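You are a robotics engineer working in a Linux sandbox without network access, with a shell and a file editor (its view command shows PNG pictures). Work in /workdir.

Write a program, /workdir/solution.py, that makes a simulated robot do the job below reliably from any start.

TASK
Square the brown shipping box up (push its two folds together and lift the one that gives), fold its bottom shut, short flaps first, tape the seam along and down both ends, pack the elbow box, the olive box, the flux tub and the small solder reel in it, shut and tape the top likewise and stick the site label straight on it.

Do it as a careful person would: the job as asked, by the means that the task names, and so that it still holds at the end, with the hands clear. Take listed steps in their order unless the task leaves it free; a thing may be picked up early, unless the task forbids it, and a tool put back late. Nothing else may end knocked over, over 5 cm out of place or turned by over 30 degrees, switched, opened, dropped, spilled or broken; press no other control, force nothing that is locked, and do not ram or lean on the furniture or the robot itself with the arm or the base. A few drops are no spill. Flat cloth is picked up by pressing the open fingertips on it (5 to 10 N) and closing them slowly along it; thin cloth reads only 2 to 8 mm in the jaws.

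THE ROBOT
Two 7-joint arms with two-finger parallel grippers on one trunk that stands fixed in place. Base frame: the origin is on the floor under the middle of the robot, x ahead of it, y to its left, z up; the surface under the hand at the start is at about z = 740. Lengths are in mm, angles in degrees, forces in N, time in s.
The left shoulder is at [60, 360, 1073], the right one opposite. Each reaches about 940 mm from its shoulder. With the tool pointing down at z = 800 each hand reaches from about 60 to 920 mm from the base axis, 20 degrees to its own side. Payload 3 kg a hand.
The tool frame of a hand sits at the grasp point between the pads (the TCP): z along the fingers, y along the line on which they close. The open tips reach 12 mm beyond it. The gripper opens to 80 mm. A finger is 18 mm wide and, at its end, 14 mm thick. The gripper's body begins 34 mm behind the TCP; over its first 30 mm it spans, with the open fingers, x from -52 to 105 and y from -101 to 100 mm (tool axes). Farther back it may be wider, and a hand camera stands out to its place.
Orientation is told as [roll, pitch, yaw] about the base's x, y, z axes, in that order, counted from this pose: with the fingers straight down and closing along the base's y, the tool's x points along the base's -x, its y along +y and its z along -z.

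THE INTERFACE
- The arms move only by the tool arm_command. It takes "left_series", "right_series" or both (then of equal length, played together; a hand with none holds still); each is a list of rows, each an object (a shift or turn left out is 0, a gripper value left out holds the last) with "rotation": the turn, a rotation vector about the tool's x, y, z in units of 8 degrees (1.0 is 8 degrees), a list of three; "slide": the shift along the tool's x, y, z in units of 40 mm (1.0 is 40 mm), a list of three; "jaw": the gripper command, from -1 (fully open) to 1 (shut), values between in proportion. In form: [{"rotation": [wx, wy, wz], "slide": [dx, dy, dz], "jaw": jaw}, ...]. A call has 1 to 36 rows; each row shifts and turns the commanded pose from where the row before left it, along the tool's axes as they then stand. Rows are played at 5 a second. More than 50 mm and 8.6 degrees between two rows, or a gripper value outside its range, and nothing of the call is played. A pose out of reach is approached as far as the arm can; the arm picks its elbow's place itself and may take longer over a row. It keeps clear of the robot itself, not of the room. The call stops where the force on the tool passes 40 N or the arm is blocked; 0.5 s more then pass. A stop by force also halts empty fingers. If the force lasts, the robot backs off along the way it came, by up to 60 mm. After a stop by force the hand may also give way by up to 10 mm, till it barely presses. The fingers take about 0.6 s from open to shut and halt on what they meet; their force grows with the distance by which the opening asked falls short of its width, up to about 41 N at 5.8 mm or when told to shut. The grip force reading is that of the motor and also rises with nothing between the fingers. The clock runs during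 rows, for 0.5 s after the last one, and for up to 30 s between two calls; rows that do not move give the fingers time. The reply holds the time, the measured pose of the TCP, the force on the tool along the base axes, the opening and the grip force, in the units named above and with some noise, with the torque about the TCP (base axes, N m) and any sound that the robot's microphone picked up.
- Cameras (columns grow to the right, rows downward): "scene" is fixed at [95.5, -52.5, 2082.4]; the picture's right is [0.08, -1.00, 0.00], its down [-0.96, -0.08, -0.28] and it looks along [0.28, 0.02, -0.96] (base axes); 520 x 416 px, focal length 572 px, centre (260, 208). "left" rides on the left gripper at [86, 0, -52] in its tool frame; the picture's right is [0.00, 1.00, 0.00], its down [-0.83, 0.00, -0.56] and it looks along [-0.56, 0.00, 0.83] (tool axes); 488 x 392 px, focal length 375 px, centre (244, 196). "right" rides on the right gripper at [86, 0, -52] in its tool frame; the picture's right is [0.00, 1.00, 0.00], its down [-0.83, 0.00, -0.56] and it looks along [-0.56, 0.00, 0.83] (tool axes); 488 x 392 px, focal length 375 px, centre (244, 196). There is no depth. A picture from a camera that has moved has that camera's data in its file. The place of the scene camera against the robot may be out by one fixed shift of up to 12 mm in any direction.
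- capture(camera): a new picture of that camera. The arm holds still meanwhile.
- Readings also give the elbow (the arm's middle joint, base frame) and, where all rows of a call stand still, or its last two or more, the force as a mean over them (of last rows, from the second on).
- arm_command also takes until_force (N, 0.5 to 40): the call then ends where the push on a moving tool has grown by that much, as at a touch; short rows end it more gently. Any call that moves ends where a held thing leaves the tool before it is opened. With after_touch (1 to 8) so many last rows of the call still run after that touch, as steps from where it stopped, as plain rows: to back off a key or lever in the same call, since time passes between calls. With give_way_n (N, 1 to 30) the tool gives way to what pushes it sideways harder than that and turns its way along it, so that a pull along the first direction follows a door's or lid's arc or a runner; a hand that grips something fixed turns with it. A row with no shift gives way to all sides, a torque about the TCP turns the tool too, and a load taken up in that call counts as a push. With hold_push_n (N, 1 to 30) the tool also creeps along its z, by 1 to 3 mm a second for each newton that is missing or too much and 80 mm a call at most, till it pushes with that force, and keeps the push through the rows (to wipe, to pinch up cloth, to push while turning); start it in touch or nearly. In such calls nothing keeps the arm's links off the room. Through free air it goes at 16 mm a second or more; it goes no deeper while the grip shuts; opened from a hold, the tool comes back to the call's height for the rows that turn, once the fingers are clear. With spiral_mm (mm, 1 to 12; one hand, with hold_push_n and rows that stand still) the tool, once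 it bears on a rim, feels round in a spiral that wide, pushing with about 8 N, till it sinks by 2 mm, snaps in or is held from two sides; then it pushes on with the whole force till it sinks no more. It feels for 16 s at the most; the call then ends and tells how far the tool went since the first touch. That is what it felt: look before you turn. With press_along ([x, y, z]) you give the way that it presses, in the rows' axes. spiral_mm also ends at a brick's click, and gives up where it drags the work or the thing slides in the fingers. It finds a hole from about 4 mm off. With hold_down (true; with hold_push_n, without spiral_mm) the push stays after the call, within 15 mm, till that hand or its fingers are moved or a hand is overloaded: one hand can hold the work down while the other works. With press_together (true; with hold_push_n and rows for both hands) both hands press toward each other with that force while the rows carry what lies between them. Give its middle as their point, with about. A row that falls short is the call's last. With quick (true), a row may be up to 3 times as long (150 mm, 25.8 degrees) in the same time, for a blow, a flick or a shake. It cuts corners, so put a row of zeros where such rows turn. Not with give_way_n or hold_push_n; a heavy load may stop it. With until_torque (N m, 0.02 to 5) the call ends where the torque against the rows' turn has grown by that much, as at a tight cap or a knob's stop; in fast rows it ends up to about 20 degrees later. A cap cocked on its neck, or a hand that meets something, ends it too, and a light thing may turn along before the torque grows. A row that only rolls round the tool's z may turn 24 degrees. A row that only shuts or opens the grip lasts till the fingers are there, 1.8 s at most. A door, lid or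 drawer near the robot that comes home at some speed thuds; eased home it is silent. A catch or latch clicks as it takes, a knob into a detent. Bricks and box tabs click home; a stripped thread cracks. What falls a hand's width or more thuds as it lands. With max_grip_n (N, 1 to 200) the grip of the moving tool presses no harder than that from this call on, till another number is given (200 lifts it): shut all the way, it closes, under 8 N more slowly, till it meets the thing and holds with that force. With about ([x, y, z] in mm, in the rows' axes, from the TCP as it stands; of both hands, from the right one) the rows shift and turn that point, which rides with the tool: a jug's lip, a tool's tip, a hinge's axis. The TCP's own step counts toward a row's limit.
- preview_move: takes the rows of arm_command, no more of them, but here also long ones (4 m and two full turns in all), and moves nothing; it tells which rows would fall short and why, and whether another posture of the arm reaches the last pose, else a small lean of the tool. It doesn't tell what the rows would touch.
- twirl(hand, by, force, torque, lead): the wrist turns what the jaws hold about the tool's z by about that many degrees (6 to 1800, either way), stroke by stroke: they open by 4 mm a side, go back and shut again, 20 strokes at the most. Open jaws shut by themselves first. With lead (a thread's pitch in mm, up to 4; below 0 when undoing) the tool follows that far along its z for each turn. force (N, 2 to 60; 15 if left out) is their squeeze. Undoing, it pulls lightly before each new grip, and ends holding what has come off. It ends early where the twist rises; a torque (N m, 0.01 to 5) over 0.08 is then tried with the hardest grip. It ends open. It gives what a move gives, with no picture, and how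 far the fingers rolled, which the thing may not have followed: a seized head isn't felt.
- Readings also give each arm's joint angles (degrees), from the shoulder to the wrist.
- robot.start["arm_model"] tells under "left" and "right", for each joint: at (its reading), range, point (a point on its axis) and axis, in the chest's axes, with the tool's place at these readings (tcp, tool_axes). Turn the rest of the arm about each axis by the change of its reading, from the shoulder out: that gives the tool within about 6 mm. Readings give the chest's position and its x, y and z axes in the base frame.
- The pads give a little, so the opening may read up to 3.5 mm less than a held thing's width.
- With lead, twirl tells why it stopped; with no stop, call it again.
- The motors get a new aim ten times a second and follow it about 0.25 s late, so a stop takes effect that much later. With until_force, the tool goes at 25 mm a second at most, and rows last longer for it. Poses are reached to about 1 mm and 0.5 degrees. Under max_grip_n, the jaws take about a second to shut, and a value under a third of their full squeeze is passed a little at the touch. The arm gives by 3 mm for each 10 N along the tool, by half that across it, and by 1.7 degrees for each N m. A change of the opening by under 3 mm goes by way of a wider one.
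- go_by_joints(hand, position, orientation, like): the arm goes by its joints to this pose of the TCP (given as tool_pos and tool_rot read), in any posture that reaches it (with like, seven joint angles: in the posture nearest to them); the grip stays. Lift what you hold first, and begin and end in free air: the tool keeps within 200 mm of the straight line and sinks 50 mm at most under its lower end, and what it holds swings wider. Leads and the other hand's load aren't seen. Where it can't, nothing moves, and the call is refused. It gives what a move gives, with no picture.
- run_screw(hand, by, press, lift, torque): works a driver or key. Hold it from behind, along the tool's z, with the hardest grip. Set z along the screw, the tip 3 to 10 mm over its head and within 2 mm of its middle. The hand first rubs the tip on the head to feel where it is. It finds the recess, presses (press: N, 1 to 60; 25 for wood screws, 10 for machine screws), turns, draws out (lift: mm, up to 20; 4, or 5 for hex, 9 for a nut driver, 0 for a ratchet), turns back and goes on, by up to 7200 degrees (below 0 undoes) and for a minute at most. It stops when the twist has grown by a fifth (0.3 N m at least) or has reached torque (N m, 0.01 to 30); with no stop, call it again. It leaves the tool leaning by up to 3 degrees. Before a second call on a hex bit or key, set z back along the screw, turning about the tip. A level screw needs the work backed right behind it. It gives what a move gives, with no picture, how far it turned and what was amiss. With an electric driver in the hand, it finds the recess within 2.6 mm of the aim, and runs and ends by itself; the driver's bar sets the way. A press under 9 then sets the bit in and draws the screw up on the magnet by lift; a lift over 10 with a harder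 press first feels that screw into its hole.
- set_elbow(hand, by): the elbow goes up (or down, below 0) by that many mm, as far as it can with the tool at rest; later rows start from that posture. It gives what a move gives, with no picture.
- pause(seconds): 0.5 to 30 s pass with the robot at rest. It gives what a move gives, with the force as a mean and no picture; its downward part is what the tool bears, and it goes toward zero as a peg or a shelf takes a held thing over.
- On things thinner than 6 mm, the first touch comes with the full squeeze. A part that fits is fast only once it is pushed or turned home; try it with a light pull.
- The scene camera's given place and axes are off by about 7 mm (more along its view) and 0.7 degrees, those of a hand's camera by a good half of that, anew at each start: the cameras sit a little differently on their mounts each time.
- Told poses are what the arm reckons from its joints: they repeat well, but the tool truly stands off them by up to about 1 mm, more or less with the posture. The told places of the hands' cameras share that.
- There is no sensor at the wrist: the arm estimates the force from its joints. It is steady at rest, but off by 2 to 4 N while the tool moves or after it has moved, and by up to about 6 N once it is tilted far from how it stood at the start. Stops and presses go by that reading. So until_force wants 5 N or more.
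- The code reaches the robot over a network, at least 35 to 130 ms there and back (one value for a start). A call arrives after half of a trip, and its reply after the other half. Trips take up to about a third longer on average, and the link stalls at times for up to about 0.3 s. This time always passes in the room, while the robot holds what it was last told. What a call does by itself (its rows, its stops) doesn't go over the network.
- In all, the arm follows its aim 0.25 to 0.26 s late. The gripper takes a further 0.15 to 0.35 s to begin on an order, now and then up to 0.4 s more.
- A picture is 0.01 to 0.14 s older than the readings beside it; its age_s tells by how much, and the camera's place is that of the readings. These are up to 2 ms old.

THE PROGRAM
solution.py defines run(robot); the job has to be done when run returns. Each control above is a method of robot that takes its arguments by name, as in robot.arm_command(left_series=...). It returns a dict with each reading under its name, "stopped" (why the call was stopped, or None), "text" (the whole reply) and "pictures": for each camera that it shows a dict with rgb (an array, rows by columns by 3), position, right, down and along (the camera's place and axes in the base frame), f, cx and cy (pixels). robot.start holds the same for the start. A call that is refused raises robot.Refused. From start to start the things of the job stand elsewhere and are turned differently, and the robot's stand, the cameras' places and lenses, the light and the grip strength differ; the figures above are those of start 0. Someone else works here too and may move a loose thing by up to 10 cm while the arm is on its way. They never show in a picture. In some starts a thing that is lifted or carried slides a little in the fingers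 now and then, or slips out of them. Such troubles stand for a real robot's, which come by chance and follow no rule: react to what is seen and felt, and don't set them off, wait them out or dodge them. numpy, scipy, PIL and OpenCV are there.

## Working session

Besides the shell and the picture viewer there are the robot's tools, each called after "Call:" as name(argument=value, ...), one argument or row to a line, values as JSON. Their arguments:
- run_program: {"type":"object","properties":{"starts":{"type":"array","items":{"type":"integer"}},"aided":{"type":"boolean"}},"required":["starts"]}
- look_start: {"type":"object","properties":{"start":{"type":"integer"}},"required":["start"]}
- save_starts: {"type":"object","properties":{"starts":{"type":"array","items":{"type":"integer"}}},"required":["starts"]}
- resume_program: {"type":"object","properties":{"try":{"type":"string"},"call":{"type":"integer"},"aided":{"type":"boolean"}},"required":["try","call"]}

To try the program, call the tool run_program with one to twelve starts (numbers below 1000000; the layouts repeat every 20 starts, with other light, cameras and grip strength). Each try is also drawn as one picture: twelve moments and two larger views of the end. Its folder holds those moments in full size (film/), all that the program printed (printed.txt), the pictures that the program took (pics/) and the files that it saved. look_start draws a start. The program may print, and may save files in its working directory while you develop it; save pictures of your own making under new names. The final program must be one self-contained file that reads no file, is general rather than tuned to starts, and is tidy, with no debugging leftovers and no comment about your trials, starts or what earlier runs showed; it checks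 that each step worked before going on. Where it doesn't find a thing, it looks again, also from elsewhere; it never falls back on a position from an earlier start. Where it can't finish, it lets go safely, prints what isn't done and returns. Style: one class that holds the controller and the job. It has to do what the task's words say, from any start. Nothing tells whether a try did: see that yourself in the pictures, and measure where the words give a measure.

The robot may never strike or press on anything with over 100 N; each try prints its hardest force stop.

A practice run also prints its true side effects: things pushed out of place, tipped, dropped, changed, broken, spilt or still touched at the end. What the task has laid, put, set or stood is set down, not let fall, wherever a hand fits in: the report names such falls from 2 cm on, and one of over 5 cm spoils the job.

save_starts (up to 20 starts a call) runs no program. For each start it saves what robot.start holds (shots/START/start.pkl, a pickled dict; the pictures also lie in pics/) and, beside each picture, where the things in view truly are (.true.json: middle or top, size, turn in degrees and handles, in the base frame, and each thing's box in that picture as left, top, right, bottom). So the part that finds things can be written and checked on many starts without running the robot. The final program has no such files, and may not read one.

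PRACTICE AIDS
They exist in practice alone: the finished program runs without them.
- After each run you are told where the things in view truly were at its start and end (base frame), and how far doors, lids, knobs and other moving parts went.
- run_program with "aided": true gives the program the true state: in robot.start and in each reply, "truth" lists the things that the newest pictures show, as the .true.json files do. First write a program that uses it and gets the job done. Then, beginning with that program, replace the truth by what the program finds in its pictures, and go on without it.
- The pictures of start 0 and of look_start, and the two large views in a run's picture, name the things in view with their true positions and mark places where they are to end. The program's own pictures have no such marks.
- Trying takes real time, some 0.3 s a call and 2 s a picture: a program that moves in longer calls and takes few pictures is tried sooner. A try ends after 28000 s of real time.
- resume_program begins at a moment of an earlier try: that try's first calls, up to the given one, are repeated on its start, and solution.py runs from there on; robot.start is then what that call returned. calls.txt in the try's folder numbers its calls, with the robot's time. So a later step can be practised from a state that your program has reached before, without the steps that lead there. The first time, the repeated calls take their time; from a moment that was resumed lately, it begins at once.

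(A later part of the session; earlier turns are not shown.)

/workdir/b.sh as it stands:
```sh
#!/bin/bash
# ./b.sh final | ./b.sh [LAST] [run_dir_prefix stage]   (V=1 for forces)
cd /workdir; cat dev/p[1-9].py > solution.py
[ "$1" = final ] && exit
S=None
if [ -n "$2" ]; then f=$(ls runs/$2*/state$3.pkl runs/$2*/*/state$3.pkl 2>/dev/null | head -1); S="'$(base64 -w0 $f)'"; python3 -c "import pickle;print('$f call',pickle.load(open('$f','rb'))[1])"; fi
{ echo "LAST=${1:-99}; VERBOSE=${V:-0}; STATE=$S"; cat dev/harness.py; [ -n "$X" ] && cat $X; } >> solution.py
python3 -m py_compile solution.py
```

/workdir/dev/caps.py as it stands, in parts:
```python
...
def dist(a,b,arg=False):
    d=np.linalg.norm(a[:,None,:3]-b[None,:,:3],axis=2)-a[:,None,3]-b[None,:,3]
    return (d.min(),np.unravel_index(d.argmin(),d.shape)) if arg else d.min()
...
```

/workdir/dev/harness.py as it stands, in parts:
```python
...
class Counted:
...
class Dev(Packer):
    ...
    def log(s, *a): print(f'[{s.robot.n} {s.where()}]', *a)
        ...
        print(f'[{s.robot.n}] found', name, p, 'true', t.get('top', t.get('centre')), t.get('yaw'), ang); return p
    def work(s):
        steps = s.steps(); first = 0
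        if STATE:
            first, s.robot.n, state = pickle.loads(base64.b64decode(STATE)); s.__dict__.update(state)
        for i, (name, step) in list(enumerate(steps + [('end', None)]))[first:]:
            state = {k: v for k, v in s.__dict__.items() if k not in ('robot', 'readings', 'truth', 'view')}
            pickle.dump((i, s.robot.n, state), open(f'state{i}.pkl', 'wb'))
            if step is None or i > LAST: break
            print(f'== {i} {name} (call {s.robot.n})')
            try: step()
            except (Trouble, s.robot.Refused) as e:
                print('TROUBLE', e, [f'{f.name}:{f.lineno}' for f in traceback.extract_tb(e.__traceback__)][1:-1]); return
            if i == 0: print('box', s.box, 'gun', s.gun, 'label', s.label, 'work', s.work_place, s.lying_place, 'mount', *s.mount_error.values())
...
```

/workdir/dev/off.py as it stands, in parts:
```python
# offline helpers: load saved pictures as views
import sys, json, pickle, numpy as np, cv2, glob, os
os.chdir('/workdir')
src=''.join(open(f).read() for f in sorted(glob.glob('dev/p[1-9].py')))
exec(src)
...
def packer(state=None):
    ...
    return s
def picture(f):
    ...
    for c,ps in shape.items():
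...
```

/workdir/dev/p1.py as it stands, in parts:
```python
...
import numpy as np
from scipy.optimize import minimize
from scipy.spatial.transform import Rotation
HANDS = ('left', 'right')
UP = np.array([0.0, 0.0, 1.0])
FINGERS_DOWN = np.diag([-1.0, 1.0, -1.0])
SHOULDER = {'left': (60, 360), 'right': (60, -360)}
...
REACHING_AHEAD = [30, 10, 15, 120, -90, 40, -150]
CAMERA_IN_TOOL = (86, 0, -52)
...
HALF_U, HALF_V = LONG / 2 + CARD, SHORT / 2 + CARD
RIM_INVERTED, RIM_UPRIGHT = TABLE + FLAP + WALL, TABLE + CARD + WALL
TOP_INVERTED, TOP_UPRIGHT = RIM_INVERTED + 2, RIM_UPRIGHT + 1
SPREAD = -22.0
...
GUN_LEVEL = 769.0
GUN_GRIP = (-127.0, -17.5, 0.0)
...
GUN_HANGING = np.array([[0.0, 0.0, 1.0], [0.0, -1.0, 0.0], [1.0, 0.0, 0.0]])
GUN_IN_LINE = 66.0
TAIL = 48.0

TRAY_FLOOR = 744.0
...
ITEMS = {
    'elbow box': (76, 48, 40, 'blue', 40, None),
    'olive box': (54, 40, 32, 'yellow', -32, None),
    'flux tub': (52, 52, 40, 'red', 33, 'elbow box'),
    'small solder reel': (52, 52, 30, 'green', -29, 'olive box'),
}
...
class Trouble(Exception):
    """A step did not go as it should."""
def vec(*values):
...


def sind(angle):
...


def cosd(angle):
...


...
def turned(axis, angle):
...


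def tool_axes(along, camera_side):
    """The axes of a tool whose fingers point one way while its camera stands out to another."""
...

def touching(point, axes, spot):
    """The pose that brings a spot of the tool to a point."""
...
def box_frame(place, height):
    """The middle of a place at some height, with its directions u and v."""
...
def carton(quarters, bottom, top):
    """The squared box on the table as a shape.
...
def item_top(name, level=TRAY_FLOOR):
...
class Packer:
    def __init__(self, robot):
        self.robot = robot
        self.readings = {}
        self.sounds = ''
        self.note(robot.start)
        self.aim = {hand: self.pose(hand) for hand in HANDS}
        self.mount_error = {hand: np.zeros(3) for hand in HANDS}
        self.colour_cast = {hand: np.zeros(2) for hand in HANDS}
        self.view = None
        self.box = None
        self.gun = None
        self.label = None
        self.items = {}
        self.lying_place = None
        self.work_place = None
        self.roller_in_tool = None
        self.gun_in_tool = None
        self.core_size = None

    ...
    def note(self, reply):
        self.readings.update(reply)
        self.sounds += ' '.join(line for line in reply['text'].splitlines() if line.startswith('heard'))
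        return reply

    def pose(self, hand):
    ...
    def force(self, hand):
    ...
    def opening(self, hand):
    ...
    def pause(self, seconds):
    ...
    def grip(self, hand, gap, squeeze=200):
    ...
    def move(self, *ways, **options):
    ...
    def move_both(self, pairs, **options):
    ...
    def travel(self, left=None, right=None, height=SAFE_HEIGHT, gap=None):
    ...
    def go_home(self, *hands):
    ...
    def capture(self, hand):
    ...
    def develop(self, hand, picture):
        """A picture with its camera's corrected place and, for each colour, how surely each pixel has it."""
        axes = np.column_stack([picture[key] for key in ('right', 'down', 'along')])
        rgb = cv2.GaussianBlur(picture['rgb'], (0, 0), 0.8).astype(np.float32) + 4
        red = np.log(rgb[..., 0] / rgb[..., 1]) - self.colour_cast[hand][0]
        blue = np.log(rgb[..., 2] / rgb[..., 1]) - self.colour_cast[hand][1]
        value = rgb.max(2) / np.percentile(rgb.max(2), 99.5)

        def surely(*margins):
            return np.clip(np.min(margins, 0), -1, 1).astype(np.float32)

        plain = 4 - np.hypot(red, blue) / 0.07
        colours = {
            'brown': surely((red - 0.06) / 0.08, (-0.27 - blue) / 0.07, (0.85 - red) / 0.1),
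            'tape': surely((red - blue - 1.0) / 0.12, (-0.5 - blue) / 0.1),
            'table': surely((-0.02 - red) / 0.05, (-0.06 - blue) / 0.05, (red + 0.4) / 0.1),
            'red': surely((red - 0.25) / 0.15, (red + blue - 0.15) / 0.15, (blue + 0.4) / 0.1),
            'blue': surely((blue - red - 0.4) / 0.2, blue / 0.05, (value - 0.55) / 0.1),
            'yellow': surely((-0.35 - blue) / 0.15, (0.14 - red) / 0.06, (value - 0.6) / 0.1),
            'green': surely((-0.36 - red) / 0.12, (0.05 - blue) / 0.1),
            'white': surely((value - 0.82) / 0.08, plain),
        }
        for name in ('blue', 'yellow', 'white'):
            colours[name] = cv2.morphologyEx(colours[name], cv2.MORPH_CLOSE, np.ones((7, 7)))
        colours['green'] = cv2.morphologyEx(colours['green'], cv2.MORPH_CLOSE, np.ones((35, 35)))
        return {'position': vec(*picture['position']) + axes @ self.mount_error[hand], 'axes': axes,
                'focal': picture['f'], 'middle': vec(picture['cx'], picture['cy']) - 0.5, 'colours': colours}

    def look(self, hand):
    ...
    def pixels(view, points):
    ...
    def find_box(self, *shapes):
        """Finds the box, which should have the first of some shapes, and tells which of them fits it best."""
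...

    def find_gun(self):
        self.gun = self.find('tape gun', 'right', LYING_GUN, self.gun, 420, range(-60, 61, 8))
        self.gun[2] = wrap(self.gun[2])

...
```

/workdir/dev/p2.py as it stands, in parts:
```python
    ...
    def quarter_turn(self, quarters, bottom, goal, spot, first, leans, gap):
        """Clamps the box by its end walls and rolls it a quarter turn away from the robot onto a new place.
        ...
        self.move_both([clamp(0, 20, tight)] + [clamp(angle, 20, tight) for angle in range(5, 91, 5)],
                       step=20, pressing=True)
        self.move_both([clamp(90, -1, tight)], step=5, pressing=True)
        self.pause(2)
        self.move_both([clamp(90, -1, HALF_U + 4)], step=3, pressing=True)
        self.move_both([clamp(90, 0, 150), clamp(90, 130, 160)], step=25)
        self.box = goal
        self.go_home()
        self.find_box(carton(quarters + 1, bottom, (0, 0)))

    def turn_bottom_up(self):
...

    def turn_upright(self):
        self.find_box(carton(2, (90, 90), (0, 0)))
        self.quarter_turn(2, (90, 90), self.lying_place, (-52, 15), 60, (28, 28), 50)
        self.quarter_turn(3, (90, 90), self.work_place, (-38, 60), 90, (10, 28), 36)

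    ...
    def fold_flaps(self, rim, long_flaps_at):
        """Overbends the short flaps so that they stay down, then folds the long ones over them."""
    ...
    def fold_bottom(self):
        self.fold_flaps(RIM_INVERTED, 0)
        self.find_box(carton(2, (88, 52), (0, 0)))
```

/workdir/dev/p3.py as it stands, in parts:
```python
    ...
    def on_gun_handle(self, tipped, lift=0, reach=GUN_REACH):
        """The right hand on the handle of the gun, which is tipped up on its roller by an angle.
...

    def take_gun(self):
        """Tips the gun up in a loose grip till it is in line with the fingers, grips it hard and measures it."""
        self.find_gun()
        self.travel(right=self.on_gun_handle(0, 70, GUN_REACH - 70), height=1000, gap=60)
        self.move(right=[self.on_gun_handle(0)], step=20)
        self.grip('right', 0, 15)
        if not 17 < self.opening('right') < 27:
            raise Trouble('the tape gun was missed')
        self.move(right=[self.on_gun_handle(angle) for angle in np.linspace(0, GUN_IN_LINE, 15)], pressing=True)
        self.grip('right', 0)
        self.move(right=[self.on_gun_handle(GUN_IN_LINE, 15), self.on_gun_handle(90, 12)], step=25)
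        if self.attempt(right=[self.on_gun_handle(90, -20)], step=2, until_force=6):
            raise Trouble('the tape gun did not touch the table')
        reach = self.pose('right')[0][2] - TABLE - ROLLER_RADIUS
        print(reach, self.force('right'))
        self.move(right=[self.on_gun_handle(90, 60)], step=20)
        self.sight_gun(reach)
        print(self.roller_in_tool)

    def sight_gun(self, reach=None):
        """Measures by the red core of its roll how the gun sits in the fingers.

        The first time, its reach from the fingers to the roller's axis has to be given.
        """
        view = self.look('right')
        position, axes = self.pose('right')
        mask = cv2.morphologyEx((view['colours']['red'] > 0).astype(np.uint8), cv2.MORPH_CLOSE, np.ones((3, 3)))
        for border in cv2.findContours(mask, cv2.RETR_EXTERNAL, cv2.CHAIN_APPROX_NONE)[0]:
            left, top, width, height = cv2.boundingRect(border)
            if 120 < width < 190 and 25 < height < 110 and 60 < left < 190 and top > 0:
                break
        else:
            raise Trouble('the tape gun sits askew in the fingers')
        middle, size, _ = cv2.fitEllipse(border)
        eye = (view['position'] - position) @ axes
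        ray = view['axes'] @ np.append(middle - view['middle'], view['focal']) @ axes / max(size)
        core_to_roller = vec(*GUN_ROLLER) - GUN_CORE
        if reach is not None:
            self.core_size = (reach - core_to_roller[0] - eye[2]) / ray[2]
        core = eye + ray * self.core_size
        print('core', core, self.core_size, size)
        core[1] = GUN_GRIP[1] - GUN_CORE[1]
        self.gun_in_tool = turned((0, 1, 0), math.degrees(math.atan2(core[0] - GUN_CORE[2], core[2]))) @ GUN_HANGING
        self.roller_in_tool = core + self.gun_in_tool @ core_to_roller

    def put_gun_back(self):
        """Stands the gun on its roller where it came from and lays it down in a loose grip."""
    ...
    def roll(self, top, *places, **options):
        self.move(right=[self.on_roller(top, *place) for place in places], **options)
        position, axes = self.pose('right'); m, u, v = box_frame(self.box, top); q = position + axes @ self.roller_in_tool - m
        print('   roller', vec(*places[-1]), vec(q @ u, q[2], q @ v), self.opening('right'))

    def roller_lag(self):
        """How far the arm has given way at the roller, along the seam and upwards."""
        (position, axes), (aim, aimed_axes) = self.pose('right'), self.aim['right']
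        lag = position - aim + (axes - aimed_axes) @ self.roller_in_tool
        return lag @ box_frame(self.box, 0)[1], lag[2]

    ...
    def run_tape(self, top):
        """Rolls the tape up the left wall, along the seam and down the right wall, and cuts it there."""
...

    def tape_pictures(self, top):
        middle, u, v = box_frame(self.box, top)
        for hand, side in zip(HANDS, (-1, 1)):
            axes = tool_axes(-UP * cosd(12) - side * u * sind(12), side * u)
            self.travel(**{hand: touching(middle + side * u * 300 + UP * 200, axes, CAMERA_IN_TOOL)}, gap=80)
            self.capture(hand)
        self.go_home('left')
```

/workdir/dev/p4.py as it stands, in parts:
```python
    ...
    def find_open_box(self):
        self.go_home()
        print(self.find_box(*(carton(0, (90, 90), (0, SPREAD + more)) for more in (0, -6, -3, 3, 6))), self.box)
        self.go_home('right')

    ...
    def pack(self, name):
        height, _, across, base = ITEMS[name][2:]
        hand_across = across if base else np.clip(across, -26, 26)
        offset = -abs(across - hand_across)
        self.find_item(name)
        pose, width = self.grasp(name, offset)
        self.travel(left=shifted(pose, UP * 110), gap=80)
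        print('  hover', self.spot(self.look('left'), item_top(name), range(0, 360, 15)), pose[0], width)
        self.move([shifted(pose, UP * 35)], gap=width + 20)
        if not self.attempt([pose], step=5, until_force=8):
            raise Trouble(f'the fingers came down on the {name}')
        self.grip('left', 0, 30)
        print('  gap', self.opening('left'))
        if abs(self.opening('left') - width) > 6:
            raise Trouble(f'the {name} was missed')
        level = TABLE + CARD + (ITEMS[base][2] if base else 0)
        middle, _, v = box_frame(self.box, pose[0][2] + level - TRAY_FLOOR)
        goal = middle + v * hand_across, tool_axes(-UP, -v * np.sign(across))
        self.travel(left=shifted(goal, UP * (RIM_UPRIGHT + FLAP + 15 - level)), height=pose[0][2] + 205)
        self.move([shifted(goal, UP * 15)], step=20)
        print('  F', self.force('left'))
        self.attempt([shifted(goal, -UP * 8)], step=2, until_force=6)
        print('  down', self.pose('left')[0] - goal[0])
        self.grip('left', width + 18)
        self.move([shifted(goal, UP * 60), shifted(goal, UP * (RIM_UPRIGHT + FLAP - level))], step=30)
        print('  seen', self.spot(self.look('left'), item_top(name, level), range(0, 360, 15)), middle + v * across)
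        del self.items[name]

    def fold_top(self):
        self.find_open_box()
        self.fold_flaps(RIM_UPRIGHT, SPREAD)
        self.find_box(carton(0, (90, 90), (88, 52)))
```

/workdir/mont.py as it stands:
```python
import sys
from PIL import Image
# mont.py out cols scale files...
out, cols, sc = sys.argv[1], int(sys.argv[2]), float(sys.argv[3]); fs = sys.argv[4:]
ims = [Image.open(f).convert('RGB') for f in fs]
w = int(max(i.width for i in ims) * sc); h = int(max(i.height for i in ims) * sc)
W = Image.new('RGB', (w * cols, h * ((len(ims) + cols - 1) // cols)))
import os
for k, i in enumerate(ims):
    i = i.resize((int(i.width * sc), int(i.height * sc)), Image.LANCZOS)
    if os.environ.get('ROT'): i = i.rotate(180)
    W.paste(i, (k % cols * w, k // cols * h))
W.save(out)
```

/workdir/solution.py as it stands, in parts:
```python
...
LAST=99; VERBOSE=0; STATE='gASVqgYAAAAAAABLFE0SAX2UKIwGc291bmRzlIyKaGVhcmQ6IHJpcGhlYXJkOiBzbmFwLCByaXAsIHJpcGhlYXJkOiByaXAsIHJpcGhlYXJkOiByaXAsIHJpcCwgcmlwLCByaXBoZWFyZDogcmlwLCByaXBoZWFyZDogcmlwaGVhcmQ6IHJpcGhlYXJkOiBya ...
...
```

Call:
resume_program(
  try="064_start9",
  call=274,
)

```text
start 9: the program ran to its end; ended at 806 s after 16 calls; force stops 1, the hardest at 55 N; side effects: none; picture: runs/067_start9/film.png
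truly, at the start (base frame, mm): brown shipping box middle [445.0, -85.0, 742.0], turned -90.0 degrees; elbow box middle [450.0, 225.0, 764.0], turned -90.0 degrees; brown shipping box inside top [400.0, -85.0, 828.0], turned -90.0 degrees; olive box middle [360.0, 128.0, 760.0], turned -90.0 degrees; flux tub middle [450.0, 125.0, 764.0], turned -90.0 degrees; small solder reel middle [360.0, 230.0, 759.0], turned -90.0 degrees; site label middle [589.0, 140.0, 815.0], turned -90.0 degrees; brown shipping box front top flap middle [539.0, -85.0, 742.0], turned to 0.0 degrees (shut 90.0, open 0.0); brown shipping box back top flap middle [539.0, -255.0, 752.0], turned to 0.0 degrees (shut 90.0, open 0.0); brown shipping box left top flap middle [535.0, -50.0, 749.0], turned to 0.0 degrees (shut 90.0, open 0.0); shipping box leaflet middle [815.0, -170.0, 873.0], turned -90.0 degrees; brown shipping box back wall middle [445.0, -255.0, 752.0], turned to 178.0 degrees (shut 90.0, open 0.0); brown shipping box left wall middle [445.0, -50.0, 749.0], turned to 2.0 degrees (shut 90.0, open 0.0); brown shipping box front bottom flap middle [351.0, -85.0, 742.0], turned to 0.0 degrees (shut 90.0, open 0.0); brown shipping box left bottom flap middle [355.0, -50.0, 749.0], turned to 0.0 degrees (shut 90.0, open 0.0); brown shipping box back bottom flap middle [351.0, -255.0, 752.0], turned to 0.0 degrees (shut 90.0, open 0.0)
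truly, at the end (base frame, mm): brown shipping box middle [576.0, -161.0, 792.0], turned -92.0 degrees; site label middle [444.0, -163.0, 845.0], turned 178.0 degrees; brown shipping box left wall middle [493.0, -40.0, 792.0], turned to 87.8 degrees (shut 90.0, open 0.0); brown shipping box right wall middle [485.0, -283.0, 792.0], turned to 87.8 degrees (shut 90.0, open 0.0); brown shipping box right top flap middle [485.0, -240.0, 839.0], turned to 90.1 degrees (shut 90.0, open 0.0); brown shipping box right bottom flap middle [485.0, -240.0, 745.0], turned to 89.7 degrees (shut 90.0, open 0.0); brown shipping box back top flap middle [445.0, -163.0, 843.0], turned to 90.2 degrees (shut 90.0, open 0.0); brown shipping box back wall middle [402.0, -162.0, 792.0], turned to 92.2 degrees (shut 90.0, open 0.0); red tape gun middle [465.0, -487.0, 769.0], turned 1.0 degrees; brown shipping box front top flap middle [533.0, -160.0, 843.0], turned to 90.0 degrees (shut 90.0, open 0.0); order tray middle [404.0, 185.0, 746.0], turned -91.0 degrees; label feeder middle [615.0, 140.0, 777.0], turned -90.0 degrees; shipping box leaflet middle [815.0, -170.0, 873.0], turned -90.0 degrees
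truly, parts that move: brown shipping box front top flap turns from 90 (shut) to 0 (open) degrees: 0 at the start, 0 to 90 on the way, 90 at the end; brown shipping box back top flap turns from 90 (shut) to 0 (open) degrees: 0 at the start, 0 to 90.2 on the way, 90.2 at the end; brown shipping box left top flap turns from 90 (shut) to 0 (open) degrees: 0 at the start, 0 to 89.9 on the way, 89.9 at the end; brown shipping box back wall turns from 90 (shut) to 0 (open) degrees: 178 at the start, 92.2 to 178 on the way, 92.2 at the end; brown shipping box left wall turns from 90 (shut) to 0 (open) degrees: 2 at the start, 2 to 87.8 on the way, 87.8 at the end; brown shipping box front bottom flap turns from 90 (shut) to 0 (open) degrees: 0 at the start, 0 to 0 on the way, 0 at the end; brown shipping box left bottom flap turns from 90 (shut) to 0 (open) degrees: 0 at the start, 0 to 0 on the way, 0 at the end; brown shipping box back bottom flap turns from 90 (shut) to 0 (open) degrees: 0 at the start, 0 to 0 on the way, 0 at the end
== 20 x (call 274)
label [ 444.3 -162.7   88.3] 0.9078320304117314 [ 488.4 -163.1   -2. ]
[278 press_label:925] STOP stopped in row 8 (right hand): the force on the tool changed by as much as was asked; the commanded pose now l [ 399.9  481.2 1149.9] [ 444.3 -163.1  857.3]
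label [ 444.6 -162.3   88.1] 0.9042723485150981 [ 488.4 -163.1   -2. ]
[290 quarter_turn:580] STOP stopped in row 5 (left hand): the force on the tool passed its limit at 55 N (the readings are from after the  [444.2   2.2 826.8] [ 431.6 -325.5  822.8]
TROUBLE stopped in row 5 (left hand): the force on the tool passed its limit at 55 N (the readings are from after the stop); the commanded pose is now the measured one ['exp:1017', 'quarter_turn:580', 'move_both:243']
```

```bash
cd /workdir && cat > dev/x.py <<'E'
class D2(Dev):
    def steps(s): return super().steps()[:20] + [('x', s.exp)]
    def exp(s):
        def clamp(angle, lift, half):
            middle, u, v = box_frame(s.box, 800 + lift)
            cam = UP * cosd(20 - angle) - v * sind(20 - angle)
            return [touching(middle - side * u * half, tool_axes(side * u * cosd(28) - cam * sind(28), cam), (9, 0, 12)) for side in (1, -1)]
        s.travel(*clamp(0, 130, 150), gap=60)
        s.move_both([clamp(0, 0, 150), clamp(0, 0, 128)], step=15)
        s.move_both([clamp(0, 0, 113)], step=3, pressing=True)
        s.move_both([clamp(0, 120, 113)] + [clamp(a, 120, 113) for a in range(5, 101, 5)], step=15, pressing=True)
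        s.pause(5)
        r = s.robot.capture(camera='scene')
        for t in r['truth']:
            if 'label' in t['name'] or 'back top' in t['name']: print(t)
def run(robot):
    D2(Counted(robot)).work()
E
X=dev/x.py V=0 ./b.sh 99 064 20; grep -n "" runs/067*/calls.txt | tail -8 | cut -c1-120
```

```text
runs/064_start9/state20.pkl call 274
283:283 789.6 s arm_command
284:284 791.6 s arm_command
285:285 792.5 s arm_command
286:286 795.5 s arm_command
287:287 795.6 s capture
288:288 799.0 s arm_command
289:289 803.8 s arm_command
290:290 805.5 s arm_command
```

Call:
resume_program(
  try="067_start9",
  call=286,
  aided=true,
)

```text
start 9: the program ran to its end; ended at 817 s after 6 calls; force stops 0; side effects: order box right is still touched; order box left is still touched; picture: runs/068_start9/film.png
truly, at the start (base frame, mm): brown shipping box middle [445.0, -85.0, 742.0], turned -90.0 degrees; elbow box middle [450.0, 225.0, 764.0], turned -90.0 degrees; brown shipping box inside top [400.0, -85.0, 828.0], turned -90.0 degrees; olive box middle [360.0, 128.0, 760.0], turned -90.0 degrees; flux tub middle [450.0, 125.0, 764.0], turned -90.0 degrees; small solder reel middle [360.0, 230.0, 759.0], turned -90.0 degrees; site label middle [589.0, 140.0, 815.0], turned -90.0 degrees; brown shipping box front top flap middle [539.0, -85.0, 742.0], turned to 0.0 degrees (shut 90.0, open 0.0); brown shipping box back top flap middle [539.0, -255.0, 752.0], turned to 0.0 degrees (shut 90.0, open 0.0); brown shipping box left top flap middle [535.0, -50.0, 749.0], turned to 0.0 degrees (shut 90.0, open 0.0); shipping box leaflet middle [815.0, -170.0, 873.0], turned -90.0 degrees; brown shipping box back wall middle [445.0, -255.0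, 752.0], turned to 178.0 degrees (shut 90.0, open 0.0); brown shipping box left wall middle [445.0, -50.0, 749.0], turned to 2.0 degrees (shut 90.0, open 0.0); brown shipping box front bottom flap middle [351.0, -85.0, 742.0], turned to 0.0 degrees (shut 90.0, open 0.0); brown shipping box left bottom flap middle [355.0, -50.0, 749.0], turned to 0.0 degrees (shut 90.0, open 0.0); brown shipping box back bottom flap middle [351.0, -255.0, 752.0], turned to 0.0 degrees (shut 90.0, open 0.0)
truly, at the end (base frame, mm): brown shipping box inside top [440.0, -157.0, 925.0], turned -92.0 degrees; brown shipping box left wall middle [489.0, -40.0, 916.0], turned to 87.9 degrees (shut 90.0, open 0.0); brown shipping box right wall middle [479.0, -284.0, 920.0], turned to 87.9 degrees (shut 90.0, open 0.0); brown shipping box right top flap middle [527.0, -243.0, 912.0], turned to 89.8 degrees (shut 90.0, open 0.0); brown shipping box left bottom flap middle [441.0, -81.0, 923.0], turned to 89.7 degrees (shut 90.0, open 0.0); brown shipping box front top flap middle [527.0, -162.0, 866.0], turned to 89.9 degrees (shut 90.0, open 0.0); brown shipping box back top flap middle [541.0, -167.0, 952.0], turned to 90.1 degrees (shut 90.0, open 0.0); brown shipping box front bottom flap middle [427.0, -157.0, 884.0], turned to 90.0 degrees (shut 90.0, open 0.0); brown shipping box back bottom flap middle [442.0, -163.0, 970.0], turned to 89.9 degrees (shut 90.0, open 0.0); brown shipping box back wall middle [499.0, -165.0, 1003.0], turned to 92.1 degrees (shut 90.0, open 0.0); red tape gun middle [465.0, -487.0, 769.0], turned 1.0 degrees; label feeder middle [615.0, 140.0, 777.0], turned -90.0 degrees; order tray middle [405.0, 180.0, 746.0], turned -90.0 degrees; shipping box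 leaflet middle [815.0, -170.0, 873.0], turned -90.0 degrees
truly, parts that move: brown shipping box front top flap turns from 90 (shut) to 0 (open) degrees: 0 at the start, 0 to 90 on the way, 89.9 at the end; brown shipping box back top flap turns from 90 (shut) to 0 (open) degrees: 0 at the start, 0 to 90.2 on the way, 90.1 at the end; brown shipping box left top flap turns from 90 (shut) to 0 (open) degrees: 0 at the start, 0 to 89.9 on the way, 89.8 at the end; brown shipping box back wall turns from 90 (shut) to 0 (open) degrees: 178 at the start, 92.1 to 178 on the way, 92.1 at the end; brown shipping box left wall turns from 90 (shut) to 0 (open) degrees: 2 at the start, 2 to 87.9 on the way, 87.9 at the end; brown shipping box front bottom flap turns from 90 (shut) to 0 (open) degrees: 0 at the start, 0 to 90 on the way, 90 at the end; brown shipping box left bottom flap turns from 90 (shut) to 0 (open) degrees: 0 at the start, 0 to 89.7 on the way, 89.7 at the end; brown shipping box back bottom flap turns from 90 (shut) to 0 (open) degrees: 0 at the start, 0 to 89.9 on the way, 89.9 at the end
== 20 x (call 274)
[278 exp:1021] LIMIT left [ 34.3  35.5 -15.1 112.6  85.9  96.3 113.3]
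{'name': 'site label', 'centre': [544.0, -167.0, 953.0], 'size': [76.0, 114.0, 0.0], 'yaw': 3.0, 'tilt': 100, 'foot_top_z': [915.0, 992.0]}
{'name': 'brown shipping box back top flap', 'centre': [541.0, -167.0, 952.0], 'handles': [[535.0, -167.0, 918.0]], 'moves': 'turns', 'axis': [0.04, 1.0, -0.01], 'pivot': [549.0, -167.0, 995.0], 'now': 90.1, 'shut_open': [90.0, 0.0]}
{'name': 'label feeder', 'centre': [615.0, 140.0, 777.0], 'size': [120.0, 118.0, 75.0], 'yaw': -90.0, 'tilt': 0, 'foot_top_z': [740.0, 815.0]}
```

```bash
cd /workdir
ls runs/059*/pics/*.png | tail -4; grep -l "== 7 look" runs/*/printed.txt; python3 mont.py v/a.png 2 1 $(ls runs/059*/pics/*.png | tail -2)
```

```text
runs/059_start9/pics/257_right.png
runs/059_start9/pics/292_left.png
runs/059_start9/pics/294_right.png
runs/052_start9/printed.txt
```

View /workdir/v/a.png

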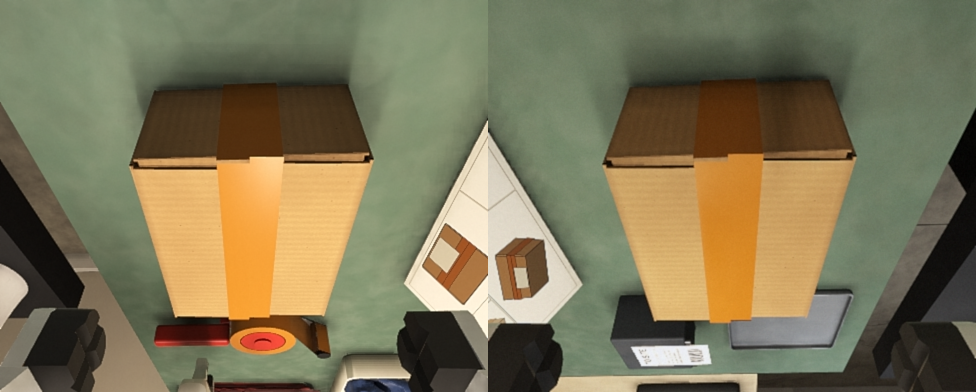

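```bash
cd /workdir && ls runs/052*/pics/*.png | head -8; cat > dev/c5.py <<'E'
exec(open('/workdir/dev/off.py').read())
def prof(s,f,top):
    hand='left' if 'left' in f else 'right'; side=-1 if hand=='left' else 1
    p=picture(f); view=s.develop(hand,p)
    rgb = cv2.GaussianBlur(p['rgb'], (0, 0), 0.8).astype(np.float32) + 4
    o=np.log(rgb[...,0]/rgb[...,2])
    m,u,v=box_frame(s.box,top)
    pts=[m+side*u*HALF_U-UP*h for h in (60,50,40,30,20,10)]+[m+side*u*a for a in range(110,-111,-20)]
    for a in (0,-50,50):
        px=np.round(s.pixels(view,np.array(pts)+v*a)).astype(int)
        print(a,np.round(o[px[:,1],px[:,0]],2).tolist() and ' '.join('%.2f'%x for x in o[px[:,1],px[:,0]]))
s=packer('runs/059_start9/state19.pkl')
for f in ('runs/059_start9/pics/292_left.png','runs/059_start9/pics/294_right.png'): prof(s,f,845)
s=packer('runs/052_start9/state8.pkl')
import sys
fs=sorted(glob.glob('runs/052_start9/pics/*.png'))
i=[k for k,f in enumerate(fs) if 'left' in f][-1]
for f in fs[i:i+2]: print(f); prof(s,f,928)
E
python3 dev/c5.py
```

```text
runs/052_start9/pics/107_scene.png
runs/052_start9/pics/116_left.png
runs/052_start9/pics/118_right.png
runs/052_start9/pics/122_right.png
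runs/052_start9/pics/136_right.png
runs/052_start9/pics/149_right.png
0 1.49 1.54 1.55 1.47 1.47 1.52 0.89 1.05 1.19 1.31 1.37 1.45 1.47 1.50 1.51 1.52 1.49 1.49
-50 0.79 0.78 0.79 0.82 0.80 0.78 0.71 0.73 0.73 0.71 0.74 0.74 0.73 0.74 0.72 0.72 0.71 0.67
50 0.82 0.82 0.83 0.81 0.83 0.88 0.72 0.70 0.71 0.69 0.70 0.70 0.69 0.69 0.70 0.69 0.70 0.63
0 1.68 1.80 1.61 1.65 1.79 1.73 1.35 1.46 1.60 1.68 1.63 1.64 1.61 1.63 1.62 1.64 1.65 1.63
-50 0.97 0.98 0.95 0.93 0.95 0.95 0.69 0.69 0.72 0.73 0.69 0.70 0.68 0.69 0.69 0.67 0.67 0.52
50 0.91 0.93 0.96 0.94 0.92 0.93 0.67 0.71 0.70 0.67 0.67 0.65 0.65 0.65 0.62 0.62 0.62 0.64
runs/052_start9/pics/116_left.png
0 1.25 1.48 1.48 1.53 1.47 1.50 0.50 0.65 0.80 0.96 1.08 1.19 1.25 1.28 1.31 1.29 1.29 1.29
-50 0.82 0.84 0.83 0.84 0.83 0.83 0.70 0.66 0.67 0.66 0.66 0.66 0.61 0.62 0.61 0.63 0.62 0.58
50 0.83 0.85 0.87 0.86 0.87 0.84 0.69 0.70 0.69 0.71 0.67 0.68 0.66 0.67 0.68 0.67 0.68 0.62
runs/052_start9/pics/118_right.png
0 1.42 1.63 1.62 1.62 1.65 1.65 1.37 1.47 1.55 1.62 1.69 1.70 1.71 1.68 1.71 1.69 1.71 1.68
-50 0.93 0.92 0.90 0.92 0.91 0.90 0.64 0.68 0.67 0.67 0.69 0.66 0.67 0.66 0.66 0.65 0.65 0.66
50 0.90 0.91 0.91 0.91 0.89 0.88 0.70 0.73 0.71 0.72 0.68 0.68 0.65 0.66 0.68 0.65 0.65 0.61
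```

```bash
cd /workdir && ls -d runs/*start0 runs/*/*start0 2>/dev/null; grep -l -i "left the\|slip" runs/*/printed.txt runs/*/*/printed.txt 2>/dev/null; grep -h -i "left the\|slip" runs/*/printed.txt runs/*/*/printed.txt 2>/dev/null | cut -c1-250
```

```text
runs/035_start0
runs/036_start0
runs/037_start0
runs/038_start0
runs/039_start0
runs/040_start0
runs/041_start0
runs/042_start0
runs/043_start0
runs/044_start0
runs/045_start0
runs/046_start0
runs/041_start0/printed.txt
[71 roll:684] STOP stopped in row 17 (right hand): the held thing left the tool; the commanded pose is now the measured one [488.2 -88.  939.9] [ 511.5 -465.8 1124.6]
TROUBLE stopped in row 17 (right hand): the held thing left the tool; the commanded pose is now the measured one ['<lambda>:716', 'run_tape:702', 'roll:684']
```

```bash
cd /workdir && for r in 040 041 042 043 044 045 046; do echo "--- $r"; grep -v "roller\|\] F " runs/${r}_start0/printed.txt | tail -4 | cut -c1-170; done; ls runs/041_start0/film; python3 mont.py v/a.png 4 0.9 $(for r in 041 042 043 044; do ls runs/${r}_start0/film/*.png | sed -n 12p; done)
```

```text
--- 040
[91 travel:245] right hand out of reach, approached as far as the arm can: row 16 (row 16: the arm would meet the robot's body; short by 9.0 mm and 7.0 degrees)
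[91 travel:245] LIMIT right [-95.8 -95.2  11.9 173.7  65.5 130.1  -9.9]
[93 travel:251] right hand out of reach, approached as far as the arm can: row 2 (row 2: the arm would meet the robot's body; short by 6.0 mm and 5.0 degrees)
TROUBLE the right hand found no way: it found no way there; nothing moved ['turn_upright:563', 'quarter_turn:544']
--- 041
== 5 tape (call 57)
[71 roll:684] heard: thud
[71 roll:684] STOP stopped in row 17 (right hand): the held thing left the tool; the commanded pose is now the measured one [488.2 -88.  939.9] [ 511.5 -465.8 1124.6]
TROUBLE stopped in row 17 (right hand): the held thing left the tool; the commanded pose is now the measured one ['<lambda>:716', 'run_tape:702', 'roll:684']
--- 042
-52 212.3 22.0 41.1 [ 0.6  1.5 -6.7] [-0.39, -0.07, -0.13] [72.6, -74.0, -75.3, 119.4, -17.8, 83.7, -169.2]
218.0 22.0
223.7 22.0
229.4 22.0
--- 043
== 4 take the tape gun (call 47)
[49] found tape gun [ 528.9 -549.2   -9.1] true None None 
TROUBLE the tape gun sits askew in the fingers ['take_gun:637']
--- 044
[92 travel:248] LIMIT right [-32.7 -98.8  -1.5 169.8  24.8  89.9  18. ]
[94 travel:254] right hand out of reach, approached as far as the arm can: row 2 (row 2: joint 2 at its end (1 is at the shoulder); short by 5.0 mm and 4.0 degrees)
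[94 travel:254] LIMIT right [-48.8 -98.8   2.4 168.7  33.9  97.4   6.6]
TROUBLE the right hand found no way: it found no way there; nothing moved ['turn_upright:566', 'quarter_turn:547']
--- 045
7 [-132.2  -55.     0.4] [ 1.4 -0.7  9.2] [ 0.2  1.4 -4.3] 22.0 [('box', [402.0, -179.0, 876.0], -86.0), ('box inside', [489.0, -173.0, 921.0], -86.0), ('red tape gun', [
13 [-130.4  -54.9    0.1] [ 1.6 -1.   9.4] [ 0.2  3.4 -4.4] 22.0 [('box', [402.0, -179.0, 876.0], -86.0), ('box inside', [489.0, -173.0, 921.0], -86.0), ('red tape gun', 
-30 [-130.2  -30.3    0.7] [ 1.2 -1.2  9.2] [ 0.3  3.  -5.3] 22.0 [('box', [402.0, -179.0, 876.0], -86.0), ('box inside', [489.0, -173.0, 921.0], -86.0), ('red tape gun',
-8 [-129.7   -7.9    0. ] [ 1.2 -1.1  9.6] [-0.2  2.4 -5.3] 22.0 [('box', [402.0, -179.0, 876.0], -86.0), ('box inside', [489.0, -173.0, 921.0], -86.0), ('red tape gun', 
--- 046
== 5 tape (call 58)
TROUBLE the box gives way to the tape gun ['<lambda>:755', 'run_tape:732']
00_7s.png
01_29s.png
02_48s.png
03_62s.png
04_74s.png
05_88s.png
06_108s.png
07_130s.png
08_152s.png
09_174s.png
10_194s.png
11_210s.png
```

View /workdir/v/a.png

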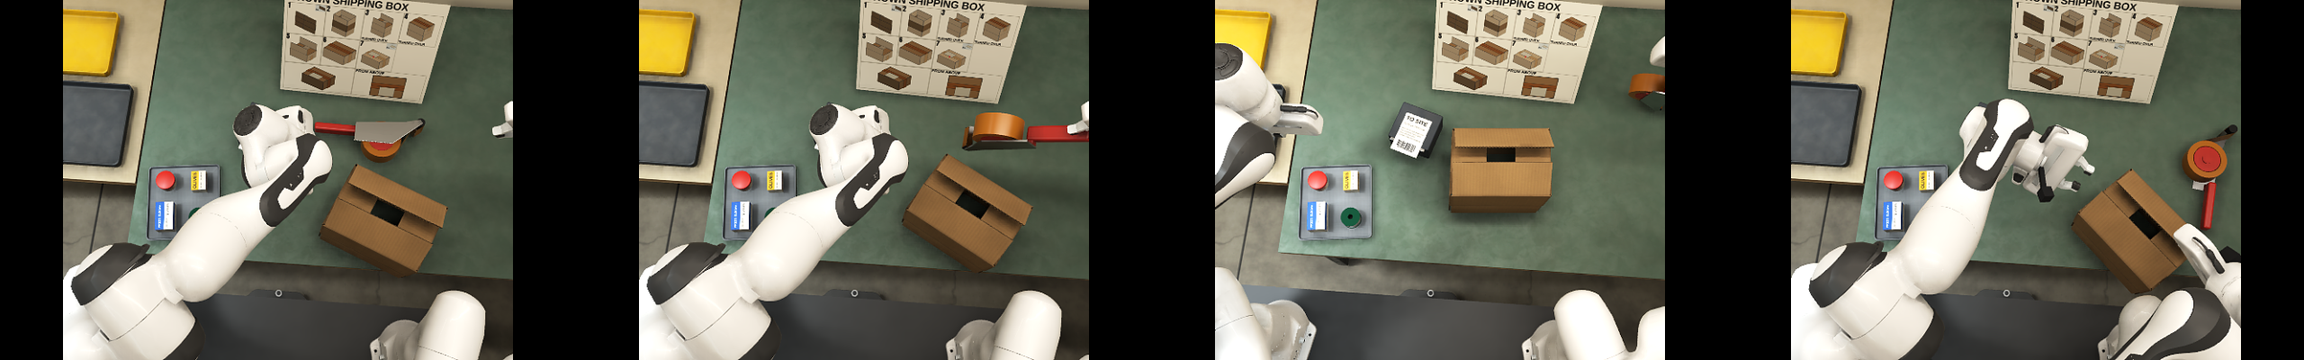

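```bash
cd /workdir && python3 - <<'E'
s=open('dev/p1.py').read()
s=s.replace("""            'tape': surely((red - blue - 1.0) / 0.12, (-0.5 - blue) / 0.1),\n""","")
s=s.replace("""'middle': vec(picture['cx'], picture['cy']) - 0.5, 'colours': colours}""","""'middle': vec(picture['cx'], picture['cy']) - 0.5, 'colours': colours,
                'warmth': red - blue}""")
s=s.replace("""        self.sounds = ''\n""","")
s=s.replace("""        self.sounds += ' '.join(line for line in reply['text'].splitlines() if line.startswith('heard'))\n""","")
s=s.replace("""        self.gun = None\n""","""        self.gun = None\n        self.gun_home = None\n""")
s=s.replace("""    def find_gun(self):""","""    def expect_box(self, *shapes):
        if self.find_box(*shapes):
            raise Trouble('the box does not look as it should')

    def find_gun(self):""")
open('dev/p1.py','w').write(s)

s=open('dev/p3.py').read()
s=s.replace("        print(reach, self.force('right'))\n","").replace("        print(self.roller_in_tool)\n","").replace("        print('core', core, self.core_size, size)\n","")
a=s.index("        position, axes = self.pose('right'); m, u, v"); b=s.index("    def roller_lag")
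s=s[:a]+"\n"+s[b:]
s=s.replace("        self.sounds = ''\n","")
s=s.replace("""    def take_gun(self):""","""    def carry_gun(self, goal):
        \"\"\"Moves the lying gun to another place, just clear of the table.\"\"\"
        def above(place, lift, ahead=0):
            axes = turned(UP, place[2])
            spot = axes @ vec(ahead - 65, GUN_GRIP[1], GUN_LEVEL + lift)
            return vec(place[0], place[1], 0) + spot, axes @ FINGERS_DOWN

        self.travel(right=above(self.gun, 70, 50), height=1000, gap=60)
        self.move(right=[above(self.gun, 40), above(self.gun, 0)], step=10)
        self.grip('right', 0)
        if not 17 < self.opening('right') < 27:
            raise Trouble('the tape gun was missed')
        self.move(right=[above(self.gun, 4), above(goal, 4), above(goal, 0)], step=10)
        self.gun = goal
        self.grip('right', 60)
        self.move(right=[above(goal, 40), above(goal, 70, 50)], step=25)
        self.find_gun()

    def take_gun(self):""")
s=s.replace("""        self.find_gun()
        self.travel(right=self.on_gun_handle(0, 70""","""        self.find_gun()
        too_near = NEAREST_GRIP - math.dist(self.on_gun_handle(0)[0][:2], SHOULDER['right'])
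        if too_near > 0:
            self.gun_home = self.gun
            self.carry_gun(self.gun + (too_near + 20, 0, 0))
        self.travel(right=self.on_gun_handle(0, 70""")
a=s.index("    def tape_pictures")
s=s[:a]+'''    def tape_holds(self, top):
        """Looks from both ends whether the tape runs along the whole seam and down both walls."""
        middle, u, v = box_frame(self.box, top)
        seam = [middle + u * along for along in range(-105, 106, 15)]
        along_seam, down_walls = [], []
        for hand, side in zip(HANDS, (-1, 1)):
            axes = tool_axes(-UP * cosd(12) - side * u * sind(12), side * u)
            self.travel(**{hand: touching(middle + side * u * 300 + UP * 200, axes, CAMERA_IN_TOOL)}, gap=80)
            view = self.look(hand)
            points = np.array(seam + [middle + side * u * HALF_U - UP * depth for depth in (12, 22, 32)])
            on, *beside = (map_coordinates(view['warmth'], self.pixels(view, points + v * across).T[::-1], order=1)
                           for across in (0, -55, 55))
            taped = on - np.mean(beside, 0) > 0.25
            along_seam.append(taped[:len(seam)])
            down_walls.append(taped[len(seam):])
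        self.go_home()
        return np.any(along_seam, 0).all() and np.all(down_walls)

    def tape(self, top, shape):
        self.find_box(shape)
        self.take_gun()
        self.run_tape(top)
        self.put_gun_back()
        if not self.tape_holds(top):
            raise Trouble('the tape does not run the whole way')

    def tape_bottom(self):
        self.tape(TOP_INVERTED, carton(2, (88, 52), (0, 0)))

    def tape_top(self):
        self.tape(TOP_UPRIGHT, carton(0, (90, 90), (88, 52)))

    def return_gun(self):
        """Brings the gun back to its own place, if it had to be moved to be picked up."""
        if self.gun_home is not None:
            self.find_gun()
            self.carry_gun(self.gun_home)
        self.go_home()
'''
open('dev/p3.py','w').write(s)
s=open('dev/p1.py').read()
s=s.replace("from scipy.optimize","from scipy.ndimage import map_coordinates\nfrom scipy.optimize")
s=s.replace("GUN_IN_LINE = 66.0\n","GUN_IN_LINE = 66.0\nNEAREST_GRIP = 312.0\n")
open('dev/p1.py','w').write(s)

s=open('dev/p2.py').read()
s=s.replace("""        self.fold_flaps(RIM_INVERTED, 0)
        self.find_box(carton(2, (88, 52), (0, 0)))
""","""        self.fold_flaps(RIM_INVERTED, 0)
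        self.expect_box(carton(2, (88, 52), (0, 0)), carton(2, (88, 0), (0, 0)), carton(2, (0, 0), (0, 0)))
""")
s=s.replace("""        self.find_box(carton(quarters + 1, bottom, (0, 0)))
""","""        self.expect_box(carton(quarters + 1, bottom, (0, 0)), carton(quarters, bottom, (0, 0)))
""")
s=s.replace("""    def turn_upright(self):
        self.find_box(carton(2, (90, 90), (0, 0)))
        self.quarter_turn(2, (90, 90), self.lying_place, (-52, 15), 60, (28, 28), 50)
""","""    def turn_on_its_side(self):
        self.find_box(carton(2, (90, 90), (0, 0)))
        self.quarter_turn(2, (90, 90), self.lying_place, (-52, 15), 60, (28, 28), 50)

    def turn_upright(self):
""")
open('dev/p2.py','w').write(s)

s=open('dev/p4.py').read()
s=s.replace("print(self.find_box(*(carton(0, (90, 90), (0, SPREAD + more)) for more in (0, -6, -3, 3, 6))), self.box)","self.find_box(carton(0, (90, 90), (0, SPREAD)))")
s=s.replace("""        self.find_box(carton(0, (90, 90), (88, 52)))
""","""        self.expect_box(*(carton(0, (90, 90), flaps) for flaps in ((88, 52), (88, 0), (0, 0))))
""")
s=s.replace("        print('  F', self.force('left'))\n","").replace("        print('  seen', self.spot(self.look('left'), item_top(name, level), range(0, 360, 15)), middle + v * across)\n","")
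open('dev/p4.py','w').write(s)
E
cat > dev/p9.py <<'E'

    # ---------------------------------------------------------------- the job

    def steps(self):
        return [('find the things', self.survey),
                ('square the box up', self.square_up),
                ('turn its bottom up', self.turn_bottom_up),
                ('fold its bottom shut', self.fold_bottom),
                ('tape its bottom', self.tape_bottom),
                ('turn it on its side', self.turn_on_its_side),
                ('turn it upright', self.turn_upright),
                ('spread its flaps', self.spread_flaps),
                *((f'pack the {name}', lambda name=name: self.pack(name)) for name in ITEMS),
                ('fold its top shut', self.fold_top),
                ('tape its top', self.tape_top),
                ('stick the label on', self.stick_label),
                ('return the tape gun', self.return_gun)]

    def work(self):
        steps = self.steps()
        for number, (_, step) in enumerate(steps):
            try:
                step()
            except (Trouble, self.robot.Refused) as trouble:
                print(f'Stopped: {trouble}. Not done:', ', '.join(name for name, _ in steps[number:]))
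                return


def run(robot):
    Packer(robot).work()
E
python3 - <<'E'
s=open('/workdir/dev/harness.py').read()
s=s.replace("    def work(s):","""    def sight_gun(s, reach=None):
        super().sight_gun(reach); s.log('gun reach', reach and round(reach, 1), s.roller_in_tool)
    def roll(s, top, *places, **k):
        super().roll(top, *places, **k)
        position, axes = s.pose('right'); m, u, v = box_frame(s.box, top); q = position + axes @ s.roller_in_tool - m
        s.log('roller', vec(*places[-1]), vec(q @ u, q[2], q @ v), s.opening('right'))
    def work(s):""")
s=s.replace("def run(robot):\n    Dev(Counted(robot)).work()","""import builtins
LOG = open('log.txt', 'w')
def print(*a):
    builtins.print(*a, file=LOG, flush=True)
    if str(a[0]).startswith(('TROUBLE', 'DONE')): builtins.print(*a)
def run(robot):
    Dev(Counted(robot)).work()""")
s=s.replace("            if step is None or i > LAST: break","            if step is None or i > LAST: print('DONE'); break")
s=s.replace("print('TROUBLE', e,","print('TROUBLE', name, e,")
open('/workdir/dev/harness.py','w').write(s)
E
V=1 ./b.sh 99
```

```text
(no output)
```

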